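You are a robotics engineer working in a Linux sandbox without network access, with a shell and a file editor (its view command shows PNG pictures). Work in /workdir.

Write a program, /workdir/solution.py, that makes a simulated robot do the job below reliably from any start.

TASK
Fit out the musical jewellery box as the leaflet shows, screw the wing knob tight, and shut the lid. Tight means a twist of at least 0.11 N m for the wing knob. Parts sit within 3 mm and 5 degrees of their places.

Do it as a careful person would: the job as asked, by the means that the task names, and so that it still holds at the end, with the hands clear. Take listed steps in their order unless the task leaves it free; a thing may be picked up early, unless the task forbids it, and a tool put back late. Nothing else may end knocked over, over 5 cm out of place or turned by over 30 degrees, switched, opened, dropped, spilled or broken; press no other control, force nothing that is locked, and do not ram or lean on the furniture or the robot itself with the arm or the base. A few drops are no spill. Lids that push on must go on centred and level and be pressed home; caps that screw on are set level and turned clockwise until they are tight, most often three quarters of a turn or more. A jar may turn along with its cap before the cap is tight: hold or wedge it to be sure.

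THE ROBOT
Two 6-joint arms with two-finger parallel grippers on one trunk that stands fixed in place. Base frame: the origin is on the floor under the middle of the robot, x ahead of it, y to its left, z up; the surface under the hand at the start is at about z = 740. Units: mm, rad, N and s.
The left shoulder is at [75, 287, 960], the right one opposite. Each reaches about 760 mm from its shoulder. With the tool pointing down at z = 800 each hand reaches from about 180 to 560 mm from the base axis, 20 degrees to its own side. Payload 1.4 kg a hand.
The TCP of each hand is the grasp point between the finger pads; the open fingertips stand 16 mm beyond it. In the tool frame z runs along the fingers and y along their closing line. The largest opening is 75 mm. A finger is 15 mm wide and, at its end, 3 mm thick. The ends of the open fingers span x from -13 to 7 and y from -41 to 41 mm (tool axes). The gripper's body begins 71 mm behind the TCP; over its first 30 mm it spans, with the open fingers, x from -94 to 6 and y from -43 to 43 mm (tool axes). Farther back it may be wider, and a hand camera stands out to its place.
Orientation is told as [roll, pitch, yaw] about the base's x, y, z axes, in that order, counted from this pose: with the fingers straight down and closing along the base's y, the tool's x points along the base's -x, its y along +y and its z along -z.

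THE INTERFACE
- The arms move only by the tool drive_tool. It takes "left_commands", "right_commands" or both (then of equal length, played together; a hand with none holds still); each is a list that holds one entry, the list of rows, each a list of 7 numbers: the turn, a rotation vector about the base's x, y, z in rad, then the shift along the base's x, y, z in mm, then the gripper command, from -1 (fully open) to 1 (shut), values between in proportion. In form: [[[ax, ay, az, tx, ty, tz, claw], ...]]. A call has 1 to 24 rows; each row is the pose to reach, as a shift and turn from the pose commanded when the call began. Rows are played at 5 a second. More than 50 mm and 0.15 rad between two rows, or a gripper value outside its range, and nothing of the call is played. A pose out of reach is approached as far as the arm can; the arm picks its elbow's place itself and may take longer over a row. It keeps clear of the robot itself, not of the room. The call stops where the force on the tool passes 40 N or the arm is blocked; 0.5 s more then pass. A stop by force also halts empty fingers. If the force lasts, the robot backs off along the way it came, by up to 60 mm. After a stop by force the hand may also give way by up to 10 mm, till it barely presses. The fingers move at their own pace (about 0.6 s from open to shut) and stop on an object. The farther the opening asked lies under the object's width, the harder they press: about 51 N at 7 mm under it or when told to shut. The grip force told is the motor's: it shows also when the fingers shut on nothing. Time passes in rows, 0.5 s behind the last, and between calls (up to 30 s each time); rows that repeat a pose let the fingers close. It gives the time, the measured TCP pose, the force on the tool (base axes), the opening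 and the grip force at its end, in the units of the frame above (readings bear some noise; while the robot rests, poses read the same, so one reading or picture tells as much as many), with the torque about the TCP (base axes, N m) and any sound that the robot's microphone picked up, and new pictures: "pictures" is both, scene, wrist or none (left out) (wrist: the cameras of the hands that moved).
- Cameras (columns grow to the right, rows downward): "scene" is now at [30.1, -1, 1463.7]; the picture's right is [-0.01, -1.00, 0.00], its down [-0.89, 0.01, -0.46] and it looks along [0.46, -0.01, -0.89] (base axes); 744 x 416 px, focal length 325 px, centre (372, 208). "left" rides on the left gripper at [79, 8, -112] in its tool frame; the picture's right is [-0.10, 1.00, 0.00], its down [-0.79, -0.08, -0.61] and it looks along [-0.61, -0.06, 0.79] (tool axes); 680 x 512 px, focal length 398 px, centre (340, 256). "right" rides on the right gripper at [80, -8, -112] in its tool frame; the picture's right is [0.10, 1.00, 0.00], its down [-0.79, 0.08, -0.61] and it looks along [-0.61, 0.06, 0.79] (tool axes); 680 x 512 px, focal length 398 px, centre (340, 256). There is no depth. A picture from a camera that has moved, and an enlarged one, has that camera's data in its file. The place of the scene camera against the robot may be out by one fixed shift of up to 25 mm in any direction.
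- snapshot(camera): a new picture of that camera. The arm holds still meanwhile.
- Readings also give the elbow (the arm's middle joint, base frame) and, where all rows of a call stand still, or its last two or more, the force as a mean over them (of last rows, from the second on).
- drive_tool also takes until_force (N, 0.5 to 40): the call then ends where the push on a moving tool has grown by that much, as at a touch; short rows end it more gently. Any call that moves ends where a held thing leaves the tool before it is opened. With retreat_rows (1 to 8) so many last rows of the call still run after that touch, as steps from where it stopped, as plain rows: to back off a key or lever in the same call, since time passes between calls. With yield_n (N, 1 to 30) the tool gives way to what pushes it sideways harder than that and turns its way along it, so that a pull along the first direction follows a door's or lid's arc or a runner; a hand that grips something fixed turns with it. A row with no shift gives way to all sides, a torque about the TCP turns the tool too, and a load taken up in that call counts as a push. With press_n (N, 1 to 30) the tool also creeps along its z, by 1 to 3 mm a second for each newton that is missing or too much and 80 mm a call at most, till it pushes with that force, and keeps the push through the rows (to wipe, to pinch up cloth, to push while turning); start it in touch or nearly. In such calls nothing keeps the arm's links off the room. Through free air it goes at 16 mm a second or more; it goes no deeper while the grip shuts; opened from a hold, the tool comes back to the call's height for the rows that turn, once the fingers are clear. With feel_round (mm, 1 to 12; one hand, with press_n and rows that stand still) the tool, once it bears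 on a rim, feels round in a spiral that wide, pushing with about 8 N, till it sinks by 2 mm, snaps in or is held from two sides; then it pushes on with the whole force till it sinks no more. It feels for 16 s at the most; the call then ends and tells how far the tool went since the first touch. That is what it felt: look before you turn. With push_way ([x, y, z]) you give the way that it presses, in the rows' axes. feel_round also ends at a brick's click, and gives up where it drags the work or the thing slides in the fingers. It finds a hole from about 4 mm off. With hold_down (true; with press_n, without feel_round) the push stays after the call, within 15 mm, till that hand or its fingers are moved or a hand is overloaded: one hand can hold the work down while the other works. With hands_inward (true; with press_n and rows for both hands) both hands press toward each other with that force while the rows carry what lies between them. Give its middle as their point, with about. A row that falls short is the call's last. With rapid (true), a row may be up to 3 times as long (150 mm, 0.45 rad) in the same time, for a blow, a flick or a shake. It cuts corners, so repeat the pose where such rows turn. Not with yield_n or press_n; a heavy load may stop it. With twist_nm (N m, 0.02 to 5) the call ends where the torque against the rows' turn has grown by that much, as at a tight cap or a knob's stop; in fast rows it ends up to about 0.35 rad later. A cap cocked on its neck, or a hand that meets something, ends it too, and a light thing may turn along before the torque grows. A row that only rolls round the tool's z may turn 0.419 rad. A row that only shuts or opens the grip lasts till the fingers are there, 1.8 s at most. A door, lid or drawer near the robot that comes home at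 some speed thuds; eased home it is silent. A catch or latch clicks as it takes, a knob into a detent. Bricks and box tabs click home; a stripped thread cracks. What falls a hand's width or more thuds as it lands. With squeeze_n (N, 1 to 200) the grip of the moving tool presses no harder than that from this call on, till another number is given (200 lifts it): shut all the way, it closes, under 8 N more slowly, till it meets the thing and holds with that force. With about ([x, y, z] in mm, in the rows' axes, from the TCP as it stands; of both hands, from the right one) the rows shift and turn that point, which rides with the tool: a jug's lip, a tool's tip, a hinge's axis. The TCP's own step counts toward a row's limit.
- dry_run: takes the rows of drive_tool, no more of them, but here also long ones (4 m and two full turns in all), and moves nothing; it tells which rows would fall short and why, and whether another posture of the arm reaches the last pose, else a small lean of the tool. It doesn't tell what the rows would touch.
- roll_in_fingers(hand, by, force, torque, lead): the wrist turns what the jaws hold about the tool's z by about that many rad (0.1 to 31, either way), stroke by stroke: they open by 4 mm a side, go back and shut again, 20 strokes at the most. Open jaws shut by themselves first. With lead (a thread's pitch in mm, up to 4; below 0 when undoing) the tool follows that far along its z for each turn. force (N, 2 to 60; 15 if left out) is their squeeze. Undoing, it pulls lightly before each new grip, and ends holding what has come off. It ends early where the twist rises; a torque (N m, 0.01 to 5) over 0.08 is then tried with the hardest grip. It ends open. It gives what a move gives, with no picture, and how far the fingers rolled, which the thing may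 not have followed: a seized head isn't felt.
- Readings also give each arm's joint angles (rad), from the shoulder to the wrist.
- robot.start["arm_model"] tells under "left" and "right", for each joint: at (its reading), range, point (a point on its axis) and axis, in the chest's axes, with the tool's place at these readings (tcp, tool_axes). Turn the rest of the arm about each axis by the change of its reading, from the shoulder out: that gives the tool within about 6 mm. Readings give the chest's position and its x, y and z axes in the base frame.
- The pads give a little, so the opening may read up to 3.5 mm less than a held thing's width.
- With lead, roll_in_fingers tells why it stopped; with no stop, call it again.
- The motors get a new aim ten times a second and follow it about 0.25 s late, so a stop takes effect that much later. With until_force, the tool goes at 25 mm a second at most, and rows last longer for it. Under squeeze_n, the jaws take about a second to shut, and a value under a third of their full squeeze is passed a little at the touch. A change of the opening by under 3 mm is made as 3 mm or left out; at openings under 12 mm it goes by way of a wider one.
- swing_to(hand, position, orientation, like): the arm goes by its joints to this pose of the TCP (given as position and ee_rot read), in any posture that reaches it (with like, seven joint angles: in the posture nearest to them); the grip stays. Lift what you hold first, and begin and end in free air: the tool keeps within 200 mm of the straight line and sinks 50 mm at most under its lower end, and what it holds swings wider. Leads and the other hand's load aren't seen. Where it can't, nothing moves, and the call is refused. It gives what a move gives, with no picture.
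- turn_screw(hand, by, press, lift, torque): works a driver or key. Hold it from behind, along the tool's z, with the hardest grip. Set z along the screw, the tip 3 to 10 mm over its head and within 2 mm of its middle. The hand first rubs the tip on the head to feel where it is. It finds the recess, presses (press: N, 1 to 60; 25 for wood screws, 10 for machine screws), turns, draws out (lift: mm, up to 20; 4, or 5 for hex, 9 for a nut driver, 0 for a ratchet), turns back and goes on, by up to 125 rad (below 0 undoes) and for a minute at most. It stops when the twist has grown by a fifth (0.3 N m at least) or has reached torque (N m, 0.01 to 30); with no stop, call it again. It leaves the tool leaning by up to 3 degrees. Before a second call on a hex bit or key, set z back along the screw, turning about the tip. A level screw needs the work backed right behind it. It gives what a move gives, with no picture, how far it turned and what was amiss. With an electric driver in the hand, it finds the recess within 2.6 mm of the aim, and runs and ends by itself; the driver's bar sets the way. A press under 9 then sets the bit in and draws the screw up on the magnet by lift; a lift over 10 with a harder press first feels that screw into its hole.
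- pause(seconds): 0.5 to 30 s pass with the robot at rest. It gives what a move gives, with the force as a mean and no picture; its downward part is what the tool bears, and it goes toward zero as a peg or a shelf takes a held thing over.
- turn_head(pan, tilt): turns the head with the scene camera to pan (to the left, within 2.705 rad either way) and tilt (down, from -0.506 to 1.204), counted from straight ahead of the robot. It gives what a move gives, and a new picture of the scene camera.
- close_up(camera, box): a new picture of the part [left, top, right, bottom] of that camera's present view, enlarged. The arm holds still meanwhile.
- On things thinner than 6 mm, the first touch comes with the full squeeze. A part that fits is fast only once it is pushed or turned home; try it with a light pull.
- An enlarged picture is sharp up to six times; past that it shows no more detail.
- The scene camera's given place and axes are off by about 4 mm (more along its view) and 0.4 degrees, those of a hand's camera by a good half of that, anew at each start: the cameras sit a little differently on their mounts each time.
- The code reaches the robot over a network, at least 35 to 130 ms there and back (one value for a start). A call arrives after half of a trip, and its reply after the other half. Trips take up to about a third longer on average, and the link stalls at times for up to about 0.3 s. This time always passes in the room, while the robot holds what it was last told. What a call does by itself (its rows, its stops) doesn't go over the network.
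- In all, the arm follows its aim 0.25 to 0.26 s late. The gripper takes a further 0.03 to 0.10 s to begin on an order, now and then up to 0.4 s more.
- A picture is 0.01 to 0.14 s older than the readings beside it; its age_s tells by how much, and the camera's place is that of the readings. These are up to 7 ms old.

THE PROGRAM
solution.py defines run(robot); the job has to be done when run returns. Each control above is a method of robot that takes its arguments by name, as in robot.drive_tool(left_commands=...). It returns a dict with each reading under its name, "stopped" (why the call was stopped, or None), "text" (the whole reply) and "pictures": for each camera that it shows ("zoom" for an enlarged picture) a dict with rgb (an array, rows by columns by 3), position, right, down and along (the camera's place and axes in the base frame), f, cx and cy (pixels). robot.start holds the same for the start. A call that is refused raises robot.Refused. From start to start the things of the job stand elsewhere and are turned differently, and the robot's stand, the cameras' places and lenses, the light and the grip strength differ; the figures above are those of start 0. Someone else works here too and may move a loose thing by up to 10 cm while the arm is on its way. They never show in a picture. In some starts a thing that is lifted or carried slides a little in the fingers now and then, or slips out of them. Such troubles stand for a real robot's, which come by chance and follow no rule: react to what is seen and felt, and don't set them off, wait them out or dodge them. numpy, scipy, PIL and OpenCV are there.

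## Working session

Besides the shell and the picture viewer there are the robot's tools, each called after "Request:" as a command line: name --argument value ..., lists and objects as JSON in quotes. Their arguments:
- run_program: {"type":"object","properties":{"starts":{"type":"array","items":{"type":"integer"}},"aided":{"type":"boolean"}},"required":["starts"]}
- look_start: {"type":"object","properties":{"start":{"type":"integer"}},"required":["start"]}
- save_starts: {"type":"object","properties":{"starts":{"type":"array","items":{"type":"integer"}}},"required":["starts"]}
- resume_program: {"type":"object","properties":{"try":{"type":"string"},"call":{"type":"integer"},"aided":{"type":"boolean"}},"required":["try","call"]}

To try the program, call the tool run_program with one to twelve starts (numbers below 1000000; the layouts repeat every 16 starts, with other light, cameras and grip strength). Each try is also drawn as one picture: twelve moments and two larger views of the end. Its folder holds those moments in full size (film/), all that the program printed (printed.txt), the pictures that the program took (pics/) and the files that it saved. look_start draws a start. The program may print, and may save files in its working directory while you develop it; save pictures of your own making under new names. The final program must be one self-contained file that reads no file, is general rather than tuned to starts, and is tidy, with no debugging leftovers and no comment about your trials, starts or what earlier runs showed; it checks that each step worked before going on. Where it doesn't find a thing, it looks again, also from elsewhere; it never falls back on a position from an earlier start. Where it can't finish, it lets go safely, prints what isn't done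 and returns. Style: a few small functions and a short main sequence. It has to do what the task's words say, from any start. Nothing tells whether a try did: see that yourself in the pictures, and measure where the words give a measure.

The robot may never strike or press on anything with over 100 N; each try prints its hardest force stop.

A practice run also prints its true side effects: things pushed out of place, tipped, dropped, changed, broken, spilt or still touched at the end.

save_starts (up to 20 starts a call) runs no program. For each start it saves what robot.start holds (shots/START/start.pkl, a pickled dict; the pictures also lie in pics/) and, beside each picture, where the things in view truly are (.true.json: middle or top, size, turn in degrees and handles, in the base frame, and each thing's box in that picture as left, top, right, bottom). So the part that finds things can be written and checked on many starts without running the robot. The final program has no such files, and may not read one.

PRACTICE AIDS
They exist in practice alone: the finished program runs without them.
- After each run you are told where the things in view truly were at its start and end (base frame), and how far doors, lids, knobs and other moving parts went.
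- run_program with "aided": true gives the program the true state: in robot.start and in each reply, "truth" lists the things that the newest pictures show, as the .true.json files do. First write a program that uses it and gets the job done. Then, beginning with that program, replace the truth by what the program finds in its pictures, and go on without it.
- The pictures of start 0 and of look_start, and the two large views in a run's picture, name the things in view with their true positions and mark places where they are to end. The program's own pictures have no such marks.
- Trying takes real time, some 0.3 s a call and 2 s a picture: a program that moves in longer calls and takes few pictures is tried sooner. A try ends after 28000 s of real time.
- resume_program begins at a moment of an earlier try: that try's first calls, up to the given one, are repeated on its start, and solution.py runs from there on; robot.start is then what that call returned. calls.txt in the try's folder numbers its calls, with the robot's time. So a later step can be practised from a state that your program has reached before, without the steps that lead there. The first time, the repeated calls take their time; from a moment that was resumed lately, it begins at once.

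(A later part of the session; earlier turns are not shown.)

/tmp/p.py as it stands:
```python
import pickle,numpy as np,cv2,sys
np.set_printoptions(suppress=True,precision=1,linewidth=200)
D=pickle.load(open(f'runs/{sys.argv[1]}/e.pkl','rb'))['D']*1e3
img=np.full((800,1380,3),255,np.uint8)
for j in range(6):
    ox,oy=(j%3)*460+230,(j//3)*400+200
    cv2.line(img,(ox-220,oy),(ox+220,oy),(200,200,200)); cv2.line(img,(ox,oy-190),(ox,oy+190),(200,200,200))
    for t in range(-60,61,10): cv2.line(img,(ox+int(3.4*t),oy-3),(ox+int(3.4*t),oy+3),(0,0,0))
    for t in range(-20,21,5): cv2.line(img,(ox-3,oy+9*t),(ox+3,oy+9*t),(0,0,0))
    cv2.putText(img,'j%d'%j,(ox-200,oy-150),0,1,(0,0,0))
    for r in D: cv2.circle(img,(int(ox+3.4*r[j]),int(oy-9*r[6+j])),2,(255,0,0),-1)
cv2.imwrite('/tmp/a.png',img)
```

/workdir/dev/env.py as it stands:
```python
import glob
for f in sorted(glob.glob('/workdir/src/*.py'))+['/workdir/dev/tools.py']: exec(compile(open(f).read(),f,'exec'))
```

```bash
cd /workdir && grep -h " release " runs/04[5-7]*/notes.txt | head -0; for f in runs/04[5-7]*/notes.txt; do awk '/STEP/{s=$0~/divider/} s&&/ release /{print $4,$5,$6,$7,$8,$9}' $f; done | tr '\n' ' ' | cut -c1-1500; echo; grep -n "sight short\|sight rack" runs/047_start85/notes.txt | head -3; cat dev/p.py; cat dev/fake.py | head -30
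```

```text
[-0.5 -0.0 0.8 -0.0 0.2 0.0] [-0.0 0.4 2.4 -0.1 -0.1 -0.0] [-0.4 -0.5 1.1 -0.2 0.9 -0.3] [-1.9 -0.6 1.2 0.0 0.3 -0.2] [0.6 -0.4 1.4 0.3 -0.5 -0.1] [-0.6 -1.3 0.6 0.3 0.3 -0.1] [-0.3 1.6 0.4 -0.1 -0.0 -0.2] [-2.8 -0.4 2.5 0.4 0.5 -0.4] [-1.1 0.1 3.8 -0.0 0.9 -0.0] [-0.2 1.9 1.8 0.1 -0.1 0.3] [-0.2 0.1 0.1 0.0 1.2 0.2] [-2.3 0.4 0.9 -0.2 1.6 -0.4] [-0.1 -0.3 1.5 -0.7 -0.1 -0.1] [0.6 0.3 1.0 -0.6 -0.4 0.6] [-0.0 -0.5 1.3 0.0 0.0 -0.2] [-0.7 0.1 -0.1 0.0 0.1 0.1] [-0.9 0.4 -0.2 0.2 -0.9 0.2] [-1.8 1.1 10.9 0.4 -2.7 1.1] [-0.8 1.3 -0.7 0.1 0.2 0.1] [-0.8 -0.1 3.1 0.1 0.2 0.4] [-0.2 -0.3 -0.4 -0.2 1.0 0.1] [-0.6 1.9 11.6 -2.9 -0.5 -0.1] [-1.3 -0.4 1.6 0.2 0.7 0.0] [-2.6 -0.5 9.5 -0.2 0.2 0.3] [0.0 0.6 2.2 -0.0 0.2 0.1] [-0.5 -0.7 1.3 -0.3 0.3 0.0] [0.1 0.7 -0.3 -0.0 0.0 -0.2] [-0.1 -1.2 0.6 -0.4 0.5 -0.2] [-0.7 0.1 9.6 -0.0 -2.5 0.7] [-2.1 0.8 9.3 0.3 -1.4 1.4] [-0.7 0.6 -0.1 -0.2 0.2 0.3] [-1.1 0.0 1.9 0.3 0.3 0.2] [-0.1 0.1 0.2 0.3 -0.0 0.5] [-0.5 -1.0 0.2 0.1 0.4 0.0] [-0.4 1.3 4.6 0.1 0.4 0.1] [-0.5 0.3 0.0 -0.1 -0.0 -0.1] [-0.1 0.1 0.6 -0.2 0.0 -0.1] [-3.7 -3.0 10.2 -4.3 0.9 -0.3] [-2.6 1.7 15.3 -0.2 -0.5 0.9] [-0.7 0.2 11.9 -0.4 1.2 0.1] 

7:28 55s sight rack 0.63 [-4.9 0.8 2.3 0.5 -0.1 -0.2]
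28:64 104s sight rack 0.61 [-3.0 -4.2 1.7 0.2 -0.2 -0.3]
29:66 106s sight short divider 0.44 [12.1 -6.2 0.2 0.2 0.0 0.5]
exec(open('/workdir/dev/fake.py').read())
for s in map(int,sys.argv[1:]):
    b=fake(s); out=[]; t0=time.time()
    for kind,seat in SEATS:
        th=[t for t in b.things if t.kind is kind and t.holder is not b.box and t.pose is not None]
        if not th: continue
        th=min(th,key=lambda t:norm((t.pose-b.box.pose)[:2,3])); o=kind.name.split()[-1][:3]
        for k in range(3):
            try: pick,meet,put=way_for(b,th,seat)
            except Trouble as t: o+=' FAIL(%s)'%type(t).__name__[:3]; break
            f=lambda h:'%s%d'%(h.hand.side[0].upper(),round(tilt(h.place@h.grasp)/DEG))
            o+=' '+f(pick)+('>'+f(put) if meet is not None else '')+('' if put.place[2,3]>742 else '~')+('*' if pick.gap<min(75,pick.width+13) else '')
            th.pose=put.place
            if put.place[2,3]>742: o+='^%d'%put.rise if put.rise else ''; break
        th.slot=seat; th.holder=b.box; th.pose=b.box.pose@seat; out.append(o)
    print(s,'|'.join(out),'%.0fs'%(time.time()-t0),flush=True)
exec(open('/workdir/dev/env.py').read())
from types import SimpleNamespace as NS
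def fake(s):
    b=Bench(NS(start=pickle.load(open('/workdir/shots/0/start.pkl','rb')))); poses,b.ground=pickle.load(open(f'/workdir/dev/surveyed{s}.pkl','rb'))
    for t,p in zip(b.things,poses): t.pose=p
    if s==8: b.things[-1].pose=flat(202,126,12*DEG)@WING_KNOB.rests[0]@move(z=-13)
    return b
```

```bash
cd /workdir; wc -l src/*.py dev/link.py; cat src/a_geom.py src/e_arm.py src/e_kit.py
```

```text
    72 src/a_geom.py
    99 src/b_shape.py
   188 src/c_fit.py
    77 src/d_models.py
    62 src/e_arm.py
    85 src/e_kit.py
   221 src/f_hand.py
   167 src/g_find.py
    65 src/h_plan.py
   199 src/i_bench.py
   363 src/j_moves.py
    92 src/k_knob.py
   268 src/l_lid.py
   112 src/m_main.py
    75 dev/link.py
  2145 total
from dataclasses import dataclass, replace
from functools import cache, partial
from itertools import islice, pairwise, product, takewhile

import cv2
import numpy as np
from scipy import ndimage
from scipy.spatial import ConvexHull
from scipy.spatial.distance import cdist
from scipy.spatial.transform import Rotation

TABLE = 740.0
DEG = np.pi / 180
BOTH = (1, -1)


# ---------------------------------------------------------------- poses

def move(x=0.0, y=0.0, z=0.0):
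    T = np.eye(4)
    T[:3, 3] = x, y, z
    return T


def turn(axis, angle):
    i, j = {'x': (1, 2), 'y': (2, 0), 'z': (0, 1)}[axis]
    T = np.eye(4)
    T[i, i] = T[j, j] = np.cos(angle)
    T[j, i], T[i, j] = np.sin(angle), -np.sin(angle)
    return T


def inv(T):
    M = np.eye(4)
    M[:3, :3], M[:3, 3] = T[:3, :3].T, -T[:3, :3].T @ T[:3, 3]
    return M


def apply(T, points):
    return np.asarray(points, float) @ T[:3, :3].T + T[:3, 3]


def nudge(T, d):
    """T shifted by d[:3] and turned about its own origin by d[3:], both in the outer axes."""
    M = T.copy()
    M[:3, :3] = Rotation.from_rotvec(d[3:]).as_matrix() @ T[:3, :3]
    M[:3, 3] += d[:3]
    return M


def between(A, B):
    """The nudge that takes A to B."""
    return np.r_[B[:3, 3] - A[:3, 3], Rotation.from_matrix(B[:3, :3] @ A[:3, :3].T).as_rotvec()]


def raised(T, height):
    return move(z=height) @ T


def heading(T):
    return np.arctan2(T[1, 0], T[0, 0])


def flat(x, y, yaw, z=TABLE):
    return move(x, y, z) @ turn('z', yaw)


def norm(v):
    return float(np.linalg.norm(v))


DOWN = turn('y', np.pi)


# ---------------------------------------------------------------- the arms

SIDE = {'left': -1, 'right': 1}
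LOW = np.array([-2.58, -1.53, 0.42, -1.535, 0.035, -2.059])
HIGH = np.array([3.01, 2.05, 3.05, 1.535, 3.106, 2.059])
STRETCHED = np.cos(LOW[2] - np.arctan2(60, 245))  # the cosine of the elbow's least bend
SLACK = np.array([0.0065, 0.018, 0.019, 0.015, 0.013, 0.014])  # rad by which friction holds a joint back
JOLT = np.array([0.003, 0.038, 0.022, 0.022, 0.016, 0.016])  # rad that a short jerk needs to stir a joint
YIELD = np.array([0.12, 0.6, 0.55, 0.55, 0.35, 0.45])  # the share of the rest of the jerk that the joint then moves
STIFFNESS = np.array([80e3, 80e3, 80e3, 10e3, 10e3, 10e3])  # N mm to the rad
WRIST_TO_TCP = move(44, 0, 166.25)


def links(side, q):
    """The frames of the elbow, the forearm's end, the wrist and the tool."""
    s = SIDE[side]
    elbow = move(60, -300 * s, 960) @ turn('z', s * q[0]) @ move(20) @ turn('y', q[1]) @ move(z=264) @ turn('y', q[2])
    forearm = elbow @ move(-60, 0, 245)
    wrist = forearm @ turn('y', q[3]) @ move(z=74) @ turn('x', s * (q[4] - np.pi / 2)) @ turn('z', s * q[5])
    return elbow, forearm, wrist, wrist @ WRIST_TO_TCP


def forward(side, q):
    return links(side, q)[-1]


def wrist_angles(side, swing, T):
    """The pitch of the whole arm and the last two joint angles that give the tool the orientation of T."""
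    s, B = SIDE[side], turn('z', -swing) @ T
    return (np.arctan2(B[0, 2], B[2, 2]) % (2 * np.pi), np.pi / 2 - s * np.arcsin(np.clip(B[1, 2], -1, 1)),
            s * np.arctan2(B[1, 0], B[1, 1]))


def joints(side, T):
    """The joint angles for a tool pose; out of reach, the elbow comes out below its range."""
    s, forearm = SIDE[side], np.hypot(60, 245)
    wrist = (T @ inv(WRIST_TO_TCP))[:3, 3] - (60, -300 * s, 960)
    swing = np.arctan2(wrist[1], wrist[0])
    pitch, lean, roll = wrist_angles(side, swing, T)
    out, up = np.hypot(*wrist[:2]) - 20 - 74 * np.sin(pitch), wrist[2] - 74 * np.cos(pitch)
    c = (out ** 2 + up ** 2 - 264 ** 2 - forearm ** 2) / (2 * 264 * forearm)
    bend = np.arccos(np.clip(c, -1, STRETCHED))
    shoulder = np.arctan2(out, up) - np.arctan2(forearm * np.sin(bend), 264 + forearm * np.cos(bend))
    elbow = bend + np.arctan2(60, 245)
    return np.array([s * swing, shoulder, elbow - 3 * max(c - STRETCHED, 0), pitch - shoulder - elbow, lean, roll])


def leeway(q):
    """How far the joints are from their limits; a stretched arm and a wrist that is bent square count as at theirs."""
    return float(min((q - LOW).min(), (HIGH - q).min(), (q[2] - 0.55) / 2, (1.45 - abs(q[4] - np.pi / 2)) / 2))


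def levers(side, q, point=move()):
    """For each joint, the shift and turn that it gives a point of the tool."""
    return np.array([between(forward(side, q) @ point, forward(side, q + d) @ point) for d in 1e-5 * np.eye(6)]) / 1e-5


def strain(side, q, force):
    """By how much the joints have to be aimed past q for the tool to push with this force."""
    return levers(side, q)[:, :3] @ force / STIFFNESS


# ---------------------------------------------------------------- the job

def pinch(x, y, z, across, width, approach=move()):
    """Fingertips that come down to a point of a thing and close across its x or y on that width."""
    return move(x, y, z) @ approach @ turn('z', np.pi / 2 * (across == 'x')) @ DOWN, width


@dataclass(frozen=True, eq=False)
class Kind:
    """How a sort of thing looks and how it is handled."""
    name: str
    shape: Shape
    colour: str = ''
    patch: float = 0  # the width of its patch of that colour
    share: float = 0  # of its silhouette that has the colour, at least
    merit: float = 0.47  # of a fit that is believed, at least
    pinches: tuple = ()
    squeeze: float = 50
    play: float = 0  # how far a pinch may be shifted along the pads
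    odd_pinches: tuple = ()  # for where the plain ones can't be had
    entry: float = 25.5  # the height over its seat at which it has to be in line
    drop: float = 0  # the greatest height over its seat at which it may be let go
    proud: float = 4.5  # how far a corner may seem to stand up when it sits well
    twist: float = 0  # the turn that makes it fast on its seat
    twofold: bool = False  # whether it looks the same after half a turn
    rests: tuple = (move(),)  # the ways in which it lies at the start
    stands: bool = True  # whether it can be set down upright on the table


@dataclass(eq=False)
class Thing:
    kind: Kind
    pose: np.ndarray = None  # None while it isn't known
    holder: 'Thing' = None  # the rack or the box that it is in
    slot: np.ndarray = None  # its pose on the holder
    lookout: tuple = None  # a hand, and its pose on the box, for a look at the thing in there
    fallen: bool = False
    glimpses: tuple = ()  # places where it may be, while it isn't known
    failures: tuple = ()  # hands, each with a pose at which its work on the thing went wrong


SOFT = 5  # the squeeze for things that give
JEWEL_BOX = Kind('box', OPEN_BOX, 'walnut', 200, 0.3, 0.42)
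LEAFLET_KIND = Kind('leaflet', LEAFLET)
DIVIDER_RACK = Kind('rack', RACK, 'wood', 110, 0.35)
PARTS_REST = Kind('rest', REST, 'wood', 60, 0.2, twofold=True)
LONG = Kind('long divider', LONG_DIVIDER, 'wood', 40, 0.4, 0.55, (pinch(0, 0, 12, 'y', 5.1),), play=14,
            twofold=True, stands=False)
SHORT = Kind('short divider', SHORT_DIVIDER, 'wood', 40, 0.4, 0.55, tuple(pinch(27 * s, 0, 12, 'y', 5.1) for s in BOTH),
             play=12, twofold=True, stands=False)
WORKS = Kind('movement', MOVEMENT, 'brass', 35, 0.12, 0.47, (pinch(0, 8, 14, 'x', 26),), entry=11,
             odd_pinches=tuple(pinch(0, 8, 14, 'x', 26, turn('z', yaw)) for yaw in (-0.6, -0.3, 0.3, 0.6)))
PLATE = Kind('cover', COVER, 'brass', 50, 0.4, 0.55, (pinch(0, 0, 1, 'x', 62),), 25, 8, entry=12, drop=6, proud=2.8,
             rests=(move(z=14), move()))
BY_FOOT = [pinch(0, 0, 3, 'x', 12, turn('z', roll) @ move(y=10 * abs(roll) - 5) @ turn('x', -108 * DEG)) for roll in (0, -0.25, 0.25)]
WING_KNOB = Kind('wing knob', KNOB, 'steel', 25, 0.1, 0.43, (pinch(0, 0, 15.5, 'y', 4), BY_FOOT[0]), 30, odd_pinches=tuple(BY_FOOT[1:]),
                 entry=2.1, twist=80 * DEG, twofold=True, rests=(move(z=9.9) @ turn('x', 108 * DEG), move()))
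RING_ROLL = Kind('ring roll', ROLL, 'burgundy', 30, 0.4, 0.56, (pinch(0, 0, 19, 'y', 53), pinch(0, 0, 12, 'x', 20.7)),
                 SOFT, drop=17, twofold=True)
CUSHION = Kind('pillow', PILLOW, 'cream', 50, 0.25, 0.6, (pinch(0, 0, 19, 'y', 49), pinch(0, 0, 19, 'x', 62)),
               SOFT, 18, drop=16, twofold=True)
EARRING_PAD = Kind('earring pad', PAD, 'black', 55, 0.5, 0.5, (pinch(0, 0, 19, 'y', 51.8), pinch(0, 0, 19, 'x', 62)),
                   SOFT, 18, drop=16, twofold=True)

FLOOR, BAY = 6.2, 69.8  # the height of the box's floor, and how far out the middles of its end bays lie
SEATS = [(LONG, move(z=FLOOR)), *((SHORT, flat(35 * s, 0, np.pi / 2, FLOOR)) for s in BOTH), (WORKS, move(0, 29.5, FLOOR)),
         (PLATE, move(0, 29.5, 29.2)), (WING_KNOB, move(0, 37.5, 39.1)),
         *((RING_ROLL, move(x - BAY, -29.7, FLOOR)) for x in (-21.3, 21.3, 0)), (EARRING_PAD, move(BAY, -29.7, FLOOR)),
         *((CUSHION, move(BAY * s, 29.7, FLOOR)) for s in (-1, 1))]


def laden(thing, things):
    """The shape of a thing together with the dividers that are in it."""
    riders = [(t.kind.shape, t.slot) for t in things if t.holder is thing and t.kind in (LONG, SHORT)]
    return joined((thing.kind.shape, move()), *riders) if riders else thing.kind.shape


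def kit():
    """The things on the table, the box first."""
    rack = Thing(DIVIDER_RACK)
    return [Thing(JEWEL_BOX), Thing(LEAFLET_KIND), rack,
            *(Thing(kind, holder=rack, slot=move(0, y, 8.05)) for kind, y in ((LONG, 45), (SHORT, 0), (SHORT, -45))),
            *map(Thing, (PARTS_REST, PLATE, WORKS, CUSHION, CUSHION, EARRING_PAD, *[RING_ROLL] * 3, WING_KNOB))]
```

```bash
cd /workdir; cat src/f_hand.py src/g_find.py
```

```text
class Trouble(Exception):
    """A step went wrong, and things may no longer be where they were."""


class Link:
    """The robot, with its latest readings."""

    def __init__(self, robot):
        self.robot, self.state = robot, robot.start

    def call(self, name, **arguments):
        try:
            reply = getattr(self.robot, name)(**arguments)
        except self.robot.Refused as refusal:
            raise Trouble(f'{name} was refused: {refusal}')
        if 'left_position' in reply:
            self.state = reply
        return reply


class Hand:
    """One arm with its camera.

    The joints stick and give, so they are aimed past their goals. The tool lies off its readings; what
    the camera shows of that is kept as an offset of the wrist's joints and a shift."""

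    def __init__(self, link, side):
        self.link, self.side = link, side
        self.aim, self.in_step, self.claw, self.learnt = self.read, True, -1.0, False
        self.offset, self.shift, self.jolt = np.zeros(6), np.zeros(3), np.array([JOLT, JOLT])
        self.mount = inv(self.read) @ View(link.state['pictures'][side]).pose
        self.load = self.held = None  # the thing in the fingers and its pose in the tool frame
        self.grasped, self.width = None, 0.0  # that pose as it was meant, and the width that is pinched

    def reading(self, name):
        return self.link.state[f'{self.side}_{name}']

    @property
    def read(self):
        T = move(*self.reading('position'))
        T[:3, :3] = Rotation.from_euler('xyz', self.reading('ee_rot')).as_matrix()
        return T @ DOWN

    @property
    def q(self):
        return joints(self.side, self.read)

    @property
    def gap(self):
        return self.reading('finger_gap')

    @property
    def pose(self):
        return self.place(self.q)

    @property
    def form(self):
        """The shape of the load, which may be squashed between the fingers."""
        kind = self.load.kind
        return squashed(kind.shape, abs(self.held[1, :3]).argmax(), round(self.gap / self.width, 2) if kind.squeeze == SOFT else 1)

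    def place(self, q):
        return move(*self.shift) @ forward(self.side, q + self.offset)

    def solve(self, T):
        return joints(self.side, move(*-self.shift) @ T) - self.offset

    def correct(self, T):
        """Takes note that the tool truly is at T."""
        q = self.q
        self.offset[3:] = np.array(wrist_angles(self.side, SIDE[self.side] * q[0], T)) - q[3:] - (q[1] + q[2], 0, 0)
        self.shift += T[:3, 3] - self.pose[:3, 3]

    def resync(self):
        """After a move that was cut short, agrees with the robot again on the commanded pose; needs free air."""
        if not self.in_step:
            self.aim = self.read
            self.link.call('swing_to', hand=self.side, position=self.reading('position'), orientation=self.reading('ee_rot'))
            self.in_step = True

    def drive(self, poses, **options):
        """One call that takes the tool through these commanded poses."""
        rows = [[*np.roll(between(self.aim, T), 3).tolist(), self.claw] for T in poses]
        reply = self.link.call('drive_tool', **{f'{self.side}_commands': [rows]}, **options)
        fault = reply['stopped'] or next((reply[key] for key in reply if 'out of reach' in key), None)
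        self.aim, self.in_step = (self.read, False) if fault else (poses[-1], self.in_step)
        if fault and (self.load or 'left the tool' not in str(fault)):
            raise Trouble(f'a move was cut short: {fault}')

    def play(self, aims):
        """Takes the arm through these aims for its joints."""
        poses = [forward(self.side, np.clip(q, LOW + 0.005, HIGH - 0.005)) for q in aims]
        while poses:
            rows = [self.aim]
            while poses and len(rows) < 25:
                d = between(rows[-1], poses[0])
                n = int(max(norm(d[:3]) / 48, norm(d[3:]) / 0.145)) + 1
                rows.append(nudge(rows[-1], d / n) if n > 1 else poses.pop(0))
            self.drive(rows[1:])

    def follow(self, path, press=0.0):
        """Follows a path of joint angles, aiming ahead by what friction holds back, and to press down with so many N."""
        path = np.array(path)
        if (path < LOW - 0.04).any() or (path > HIGH + 0.04).any():
            raise Trouble(f'the {self.side} hand does not reach there')
        ahead = path[np.minimum(np.arange(len(path)) + 2, len(path) - 1)] - np.vstack([self.q, path[:-1]])
        aims = path + 0.85 * SLACK * np.clip(ahead / 0.002, -1, 1) + [strain(self.side, q, (0, 0, -press)) for q in path]
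        self.play([*aims, aims[-1]])

    def glide(self, T, step=10.0, press=0.0):
        """Goes to T along a straight line, at most step mm a row."""
        start = self.pose
        d = between(start, T)
        n = int(max(norm(d[:3]) / step, norm(d[3:]) / (0.005 * step))) + 1
        self.follow([self.solve(nudge(start, d * (k + 1) / n)) for k in range(n)], press)

    def tap(self, error, point):
        """Moves a point of the tool by a few mm with one jerk, too short for a sticking joint to slip far."""
        q, weights = self.q, np.array([1, 1, 0.7, 45, 45, 80])
        effects = levers(self.side, q, point) * weights
        wanted = np.linalg.solve(effects @ effects.T + np.diag([10, 10, 90, 10, 10, 10]) ** 2, effects @ (error * weights))
        wanted *= min(1, 0.014 / (abs(wanted).max() + 1e-9))
        way = np.sign(wanted) * (abs(wanted) * np.linalg.norm(effects, axis=1) > 0.25)
        side = (way < 0).astype(int), np.arange(6)
        jerk = way * (self.jolt[side] + abs(wanted) / YIELD)
        while norm(between(self.aim, forward(self.side, q + jerk))[:3]) > 47.5 and jerk[1:3].any():
            jerk[1 + (abs(jerk[2]) > 0)] = 0
        self.play([q + jerk, q])
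        self.jolt[side] += 0.55 * abs(np.sign(jerk)) * way * (q + wanted - self.q) / np.maximum(YIELD, 0.3)
        self.jolt = np.clip(self.jolt, JOLT - 0.016, JOLT + 0.014)

    def settle(self, T, within, point=move(z=TIP), over=(0, 0)):
        """Taps a point of the tool to within so many mm of its place at T, or of the shoulder's arc at these heights over it."""
        for count in range(12):
            error, arc = between(self.pose @ point, T @ point), levers(self.side, self.q, point)[1]
            error += arc / arc[2] * np.clip(-error[2], *over)
            if norm(error * (1, 1, 0.4, 15, 15, 60)) < within * (1 + 0.04 * count):
                break
            self.tap(error, point)

    def dip(self, depth, point):
        """Lowers the tool by the shoulder alone; the other joints stick, so that it keeps to a known arc."""
        q = self.q
        swing = np.eye(6)[1] * (np.sign(depth) * SLACK[1] - depth / levers(self.side, q, point)[1, 2])
        self.play([q + share * swing for share in (0.4, 0.55, 0.7, 0.85, 1, 1)])

    def peck(self, place, over=5):
        """Lowers the load lightly through a place from over it; gives the height over there at which it comes to rest."""
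        def height():
            return (self.pose @ self.held - place)[2, 3]

        if height() < over - 1:
            self.dip(height() - over - 3, self.held)
        self.settle(place @ inv(self.held), 0.45, self.held, (over - 1, over + 6))
        before = between(place, self.pose @ self.held)
        self.dip(height() + 11, self.held)
        note('peck', before, between(place, self.pose @ self.held), self.reading('contact_force')[2])
        return height()

    def rise(self, height, back=0):
        """Draws the tool back and up, and in or out as far as the arm needs for that."""
        ways = [move(*apply(turn('z', SIDE[self.side] * self.q[0]), (-inward, 0, share * height))) @ self.pose @ move(z=-share * back)
                for share in (1, 0.6, 0.3, 0) for inward in (0, 15, -15, 35, -35, 70)]
        self.glide(max(ways, key=lambda M: min(leeway(self.solve(M)), 0)), 8)

    def grip(self, gap, squeeze=200):
        """Sets the fingers and waits till they have come to rest."""
        self.claw = float(np.clip(1 - gap / 37.5, -1, 1))
        for _ in range(7):
            before = self.gap
            self.drive([self.aim], squeeze_n=squeeze)
            if abs(self.gap - gap) < 1.5 or abs(self.gap - before) < 0.4 and self.reading('finger_force') > 0.3 * min(squeeze, 20):
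                break

    def slacken(self):
        """Takes the strain off the joints."""
        self.play([self.q])

    def look(self):
        """A view from the camera, posed in the tool frame, with the fingers masked."""
        view = View(self.link.call('snapshot', camera=self.side)['pictures'][self.side])
        view.pose = self.mount
        view.mask = ~ndimage.maximum_filter(view.silhouette(Shape(fingers(self.gap + 3.5) + [RAIL], 50), np.eye(4)), 9)
        return view

    def seize(self, thing, hold):
        self.slacken()
        self.grip(0, thing.kind.squeeze)
        note('seize', self.gap, hold.width)
        if not hold.width * (0.6 if thing.kind.squeeze == SOFT else 0.92) - 2.5 < self.gap < hold.width + 4:
            thing.pose = None
            raise Trouble(f'the fingers missed the {thing.kind.name}')
        self.load, self.held, self.grasped, self.width = thing, inv(hold.askew), inv(hold.grasp), hold.width

    def check_load(self, view):
        """Sees how the load sits in the fingers; bare steel may not show against the table."""
        T, support = locate(view, self.form, self.grasped, (2, 0.5, 1.5, 0.012, 0.04, 0.02, 0.6), 6,
                            [np.zeros(6), between(self.grasped, self.held)])
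        if support < 0.5:
            slid, better = locate(view, self.form, self.held, (6, 0.5, 5, 0.02, 0.15, 0.03, 0.6), 12,
                                  [(0, 0, 0, 0, angle, 0) for angle in (0, -0.2, 0.2)])
            note('slid', support, better, between(self.grasped, slid))
            if better > max(support + 0.12, 0.35):
                self.grasped, T, support = slid, slid, better
        note('held', support, between(self.grasped, T))
        if support > 0.25:
            self.held = T
        elif self.load.kind.colour != 'steel' or self.gap < 0.5 * self.width:
            raise Trouble(f'the {self.load.kind.name} has slipped')

    def calibrate(self, views):
        """Finds how the camera sits on its mount from views of the open fingers."""
        shape, spread = Shape(fingers(75, FINGER[:3]), 1.5, 170), (3, 3, 3, 0.01, 0.01, 0.01)
        for view in views:
            view.pose, view.mask = self.mount, np.ones_like(view.mask)
            view.blockers = [(Shape([block(-70, 20, -70, 70, -60, -46)], 50), np.eye(4), 0)]
        guesses = [np.eye(4)] + [T for view in views for T in slide_onto(view, shape, np.eye(4), 6, grain=0.6, keep=2)]
        fits = [refine(views, shape, T, spread, (8, 6, 4, 3, 2, 2), np.eye(4)) for T in guesses]
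        self.mount = inv(max(fits, key=lambda fit: fit[1])[0]) @ self.mount


# ---------------------------------------------------------------- finding things on the table

AREA = (130, 870, -700, 500)  # the part of the table that is searched: least and greatest x and y
SCALE = 1.25  # pixels to the mm in a plan


def plan_of(views, rise=0.0):
    """Joins views from one spot into a picture that looks straight down; unseen pixels are masked."""
    x0, x1, y0, y1 = AREA
    eye, size = views[0].eye + (0, 0, rise), (int((y1 - y0) * SCALE), int((x1 - x0) * SCALE))
    picture = dict(rgb=np.zeros((*size[::-1], 3), np.uint8), f=SCALE * (eye[2] - TABLE), position=eye,
                   cx=SCALE * (y1 - eye[1]), cy=SCALE * (x1 - eye[0]),
                   right=(0, -1, 0), down=(-1, 0, 0), along=(0, 0, -1))
    ground = View(picture).on_level(np.mgrid[:size[0], :size[1]].T, TABLE)
    seen = np.zeros(len(ground), bool)
    for view in views:
        uv = view.project(ground - (0, 0, rise)).astype(np.float32)
        new = view.shows(ground - (0, 0, rise), 0) & ~seen
        warped = cv2.remap(view.rgb, uv.reshape(*size[::-1], 2), None, cv2.INTER_CUBIC)
        picture['rgb'].reshape(-1, 3)[new] = warped.reshape(-1, 3)[new]
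        seen |= new
    plan = View(picture)
    plan.mask = seen.reshape(size[::-1])
    return plan


def hues(plan):
    """Masks of the pixels that have each colour of the kit, judged against the grey of the table around them."""
    light = plan.tone.mean(-1)
    slope = np.hypot(*np.gradient(cv2.GaussianBlur(light, (0, 0), 0.7)))
    detail = slope > max(0.02, 4.5 * np.median(slope[plan.mask]))
    plain = plan.mask & ~ndimage.maximum_filter(detail, 9) & (np.ptp(plan.tone, axis=2) < 0.3) & (light > 4.2)
    usual = np.median(plan.tone[plain], axis=0)
    plain &= abs(light - usual.mean()) < 0.35
    weight = cv2.blur(plain.astype(np.float32), (251, 251))[..., None] + 0.05
    d = plan.tone - usual - cv2.blur((plan.tone - usual) * plain[..., None], (251, 251)) / weight
    light, red, yellow = d.mean(-1), d[..., 0] - d[..., 1], d[..., 1] - d[..., 2]
    found = dict(burgundy=(red > 0.45) & (yellow < 0.1), walnut=(red > 0.25) & (light < -0.25) & (yellow < 0.7),
                 cream=(light > 0.1) & (red < 0.13) & (yellow > 0.04) & (yellow < 0.3),
                 black=(light < -0.6) & (abs(red) < 0.2) & (abs(yellow) < 0.3),
                 brass=(yellow > np.clip(2 * red, 0.28, 0.65)) | ((light > 0.35) & (red > 0.06) & (yellow > 0.14)),
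                 wood=(abs(light) < 0.6) & (red > 0.1) & (red < 0.35) & (yellow > 0.18) & (yellow < 0.6),
                 bare=plain, steel=detail & ndimage.minimum_filter((abs(red) < 0.12) & (abs(yellow) < 0.15), 9))
    return {name: mask & plan.mask for name, mask in found.items()}


def seeds(mask, width, share, count):
    """The middles of the patches, about that many mm wide, that hold at least that share of the mask."""
    size = int(width * SCALE / 3)
    dense = cv2.resize(mask.astype(np.float32), None, fx=1 / 3, fy=1 / 3, interpolation=cv2.INTER_AREA)
    dense = cv2.GaussianBlur(dense, (0, 0), size / 3)
    peaks = np.argwhere((dense == ndimage.maximum_filter(dense, size)) & (dense > 0.6 * share))
    return [3 * p[::-1] + 1 for p in sorted(peaks, key=lambda p: -dense[tuple(p)])[:count]]


def sightings(plan, colour, kind, shape, rests, doubt=2.0):
    """The poses in which the plan shows this shape, best first, each with its merit; doubt is that of the height."""
    found = []
    for rest in rests:
        corners = apply(rest, shape.corners)
        middle = (corners.min(0) + corners.max(0)) / 2
        lying = move(*-middle[:2]) @ rest
        centred = Shape([apply(lying, s) for s in shape.solids], max(1.0, shape.radius / 25), shape.crease)
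        grain = max(0.9, centred.radius / 28)
        turns = np.arange(0, 180 if kind.twofold and rest[2, 2] > 0.9 else 360, 2.2 * grain / centred.radius / DEG) * DEG
        reaches = (round(2.5 * grain + 2), round(1.5 * grain + 2), round(grain + 2), 3, 2)
        for pixel in seeds(colour, kind.patch, kind.share, int(3 + 300 / kind.patch)):
            x, y, _ = plan.on_level(pixel, TABLE + middle[2])[0]
            fits = [refine([plan], centred, T, (8, 8, doubt, 0.01, 0.01, 0.1), reaches)[:2]
                    for T in slide_onto(plan, centred, flat(x, y, 0), 0.6 * max(centred.radius, kind.patch), turns,
                                        grain, 5)]
            for T, support in sorted(fits, key=lambda fit: -fit[1])[:1]:
                shown = len(outline(plan, centred, T)[0]) / len(centred.edges(apply(inv(T), plan.eye)))
                inside = plan.silhouette(centred, T) & plan.mask
                if shown > 0.35 and colour[inside].mean() > kind.share:
                    found.append((support * shown ** 0.2, flat(*T[:2, 3], heading(T), T[2, 3]) @ lying))
    return sorted(found, key=lambda item: -item[0])


def leaflet_behind(plan, box):
    """The pose of the leaflet's foot, which stands across the table beyond the box."""
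    foot, x = Shape([LEAFLET.corners * (1, 0.3, 0.3)], step=5), apply(box, OPEN_BOX.corners)[:, 0].max()
    guesses = slide_onto(plan, foot, flat(x + 50, box[1, 3], 0), 150, np.arange(-105, -74, 2.5) * DEG, 4, 20)
    fits = [refine([plan], foot, T, (8, 8, 1, 0.003, 0.003, 0.1))[:2] for T in guesses if T[0, 3] > x - 10]
    return max(fits, key=lambda fit: fit[1], default=[flat(x + 20, box[1, 3], -np.pi / 2)])[0]


def scene_views(link):
    """Enlarged views from the head that tile the table."""
    whole = View(link.call('turn_head', pan=0, tilt=1.0)['pictures']['scene'])
    uv = whole.project(np.array([(x, y, TABLE) for x in (AREA[0] + 40, AREA[1]) for y in AREA[2:]]))
    low, high = np.maximum(uv.min(0), 0), np.minimum(uv.max(0), whole.size)
    counts = np.ceil((high - low) / (whole.size * whole.f / 1200 - 2)).astype(int)
    cell = ((high - low) / counts / whole.size).max() * whole.size + 2
    corners = product(*(np.linspace(a, b, n) for a, b, n in zip(low, high - cell, counts)))
    return [View(link.call('close_up', camera='scene', box=[*corner, *(corner + cell)])['pictures']['zoom'])
            for corner in corners]


def head_view(link, points):
    """An enlarged view from the head that takes in these points."""
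    whole = View(link.call('turn_head', pan=0, tilt=1.0)['pictures']['scene'])
    uv = whole.project(points)
    cell = min(1, ((np.ptp(uv, axis=0) + 40) / whole.size).max()) * whole.size
    corner = np.clip((uv.min(0) + uv.max(0) - cell) / 2, 0, whole.size - cell)
    return View(link.call('close_up', camera='scene', box=[*corner, *(corner + cell)])['pictures']['zoom'])


def scene_plan(views, rise):
    """The plan of the table from the head's views, raised by that much, without the robot's dark stand."""
    plan = plan_of(views, rise)
    dark = (plan.tone[:, int(150 * SCALE):int(850 * SCALE)].mean(-1) < 4.3).mean(1) > 0.8
    dark[:int((AREA[1] - 270) * SCALE)] = False
    if dark.any():
        plan.mask[dark.argmax() - 3:, :int((AREA[3] + 510) * SCALE)] = False
    return plan


def ways_to_lie(shape):
    """The poses of a shape on each face of its convex hull, but its top, that it can come to rest on."""
    hull, rests = ConvexHull(shape.corners), []
    faces, numbers = np.unique(hull.equations.round(3), axis=0, return_inverse=True)
    a, b, c = shape.corners[hull.simplices].swapaxes(0, 1)
    areas = np.bincount(numbers, np.linalg.norm(np.cross(b - a, c - a), axis=1))
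    for face in faces[(areas > 0.3 * areas.max()) & (faces[:, 2] < 0.5)]:
        rests.append(move(z=-face[3]))
        rests[-1][:3, :3] = Rotation.align_vectors([0, 0, -1], face[:3])[0].as_matrix()
    return rests


def borne(T, things):
    """Whether the cover at T is as high as it has to be there: on the pegs of the rest, or else on the table."""
    return all((abs(apply(inv(rest.pose), T[:3, 3])[:2]) < (65, 30)).all() == (T[2, 3] > TABLE + 9)
               for rest in things if rest.kind is PARTS_REST and rest.pose is not None)


def find(plan, things):
    """Gives a pose to each thing without one that the plan shows; holders come before what lies on them."""
    colours, taken = hues(plan), np.zeros(plan.mask.shape, bool)
    for thing in sorted(things, key=lambda thing: thing.pose is None):
        kind = thing.kind
        if thing.pose is None and thing.holder and thing.holder.pose is not None:
            thing.pose = thing.holder.pose @ thing.slot
        if thing.pose is None and kind is LEAFLET_KIND and things[0].pose is not None:
            thing.pose = leaflet_behind(plan, things[0].pose)
        if thing.pose is None and not thing.holder and kind.colour:
            shape = laden(thing, things)
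            rests = [*kind.rests, *(ways_to_lie(shape) if thing.fallen else [])]
            found = sightings(plan, colours[kind.colour] & ~taken, kind, shape, rests)
            thing.pose = next((T for merit, T in found if merit > kind.merit and (kind is not PLATE or borne(T, things))), None)
            for merit, T in found[:3]:
                if merit > 0.6 * kind.merit and all(norm((T - M)[:2, 3]) > 30 for M in thing.glimpses):
                    thing.glimpses += (T,)
        if thing.pose is not None and kind is not PARTS_REST:
            taken |= ndimage.maximum_filter(plan.silhouette(kind.shape, thing.pose), 5 if kind.colour == 'wood' else 11)
    return colours['bare'] | taken


def known_ground(plan, known, things):
    """Points of the table, among the things on it, with nothing unknown around them."""
    room = ndimage.distance_transform_edt(ndimage.binary_closing(known, iterations=8)) / SCALE
    points = np.array(list(product(range(260, 520, 20), range(-460, 420, 20))), float)
    hull = ConvexHull(np.vstack([apply(thing.pose, thing.kind.shape.corners)[:, :2] for thing in things])).equations
    col, row = plan.project(np.c_[points, np.full(len(points), TABLE)]).astype(int).T
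    return points[(room[row, col] > 45) & ((points @ hull[:, :2].T + hull[:, 2]).max(1) < -15)]
```

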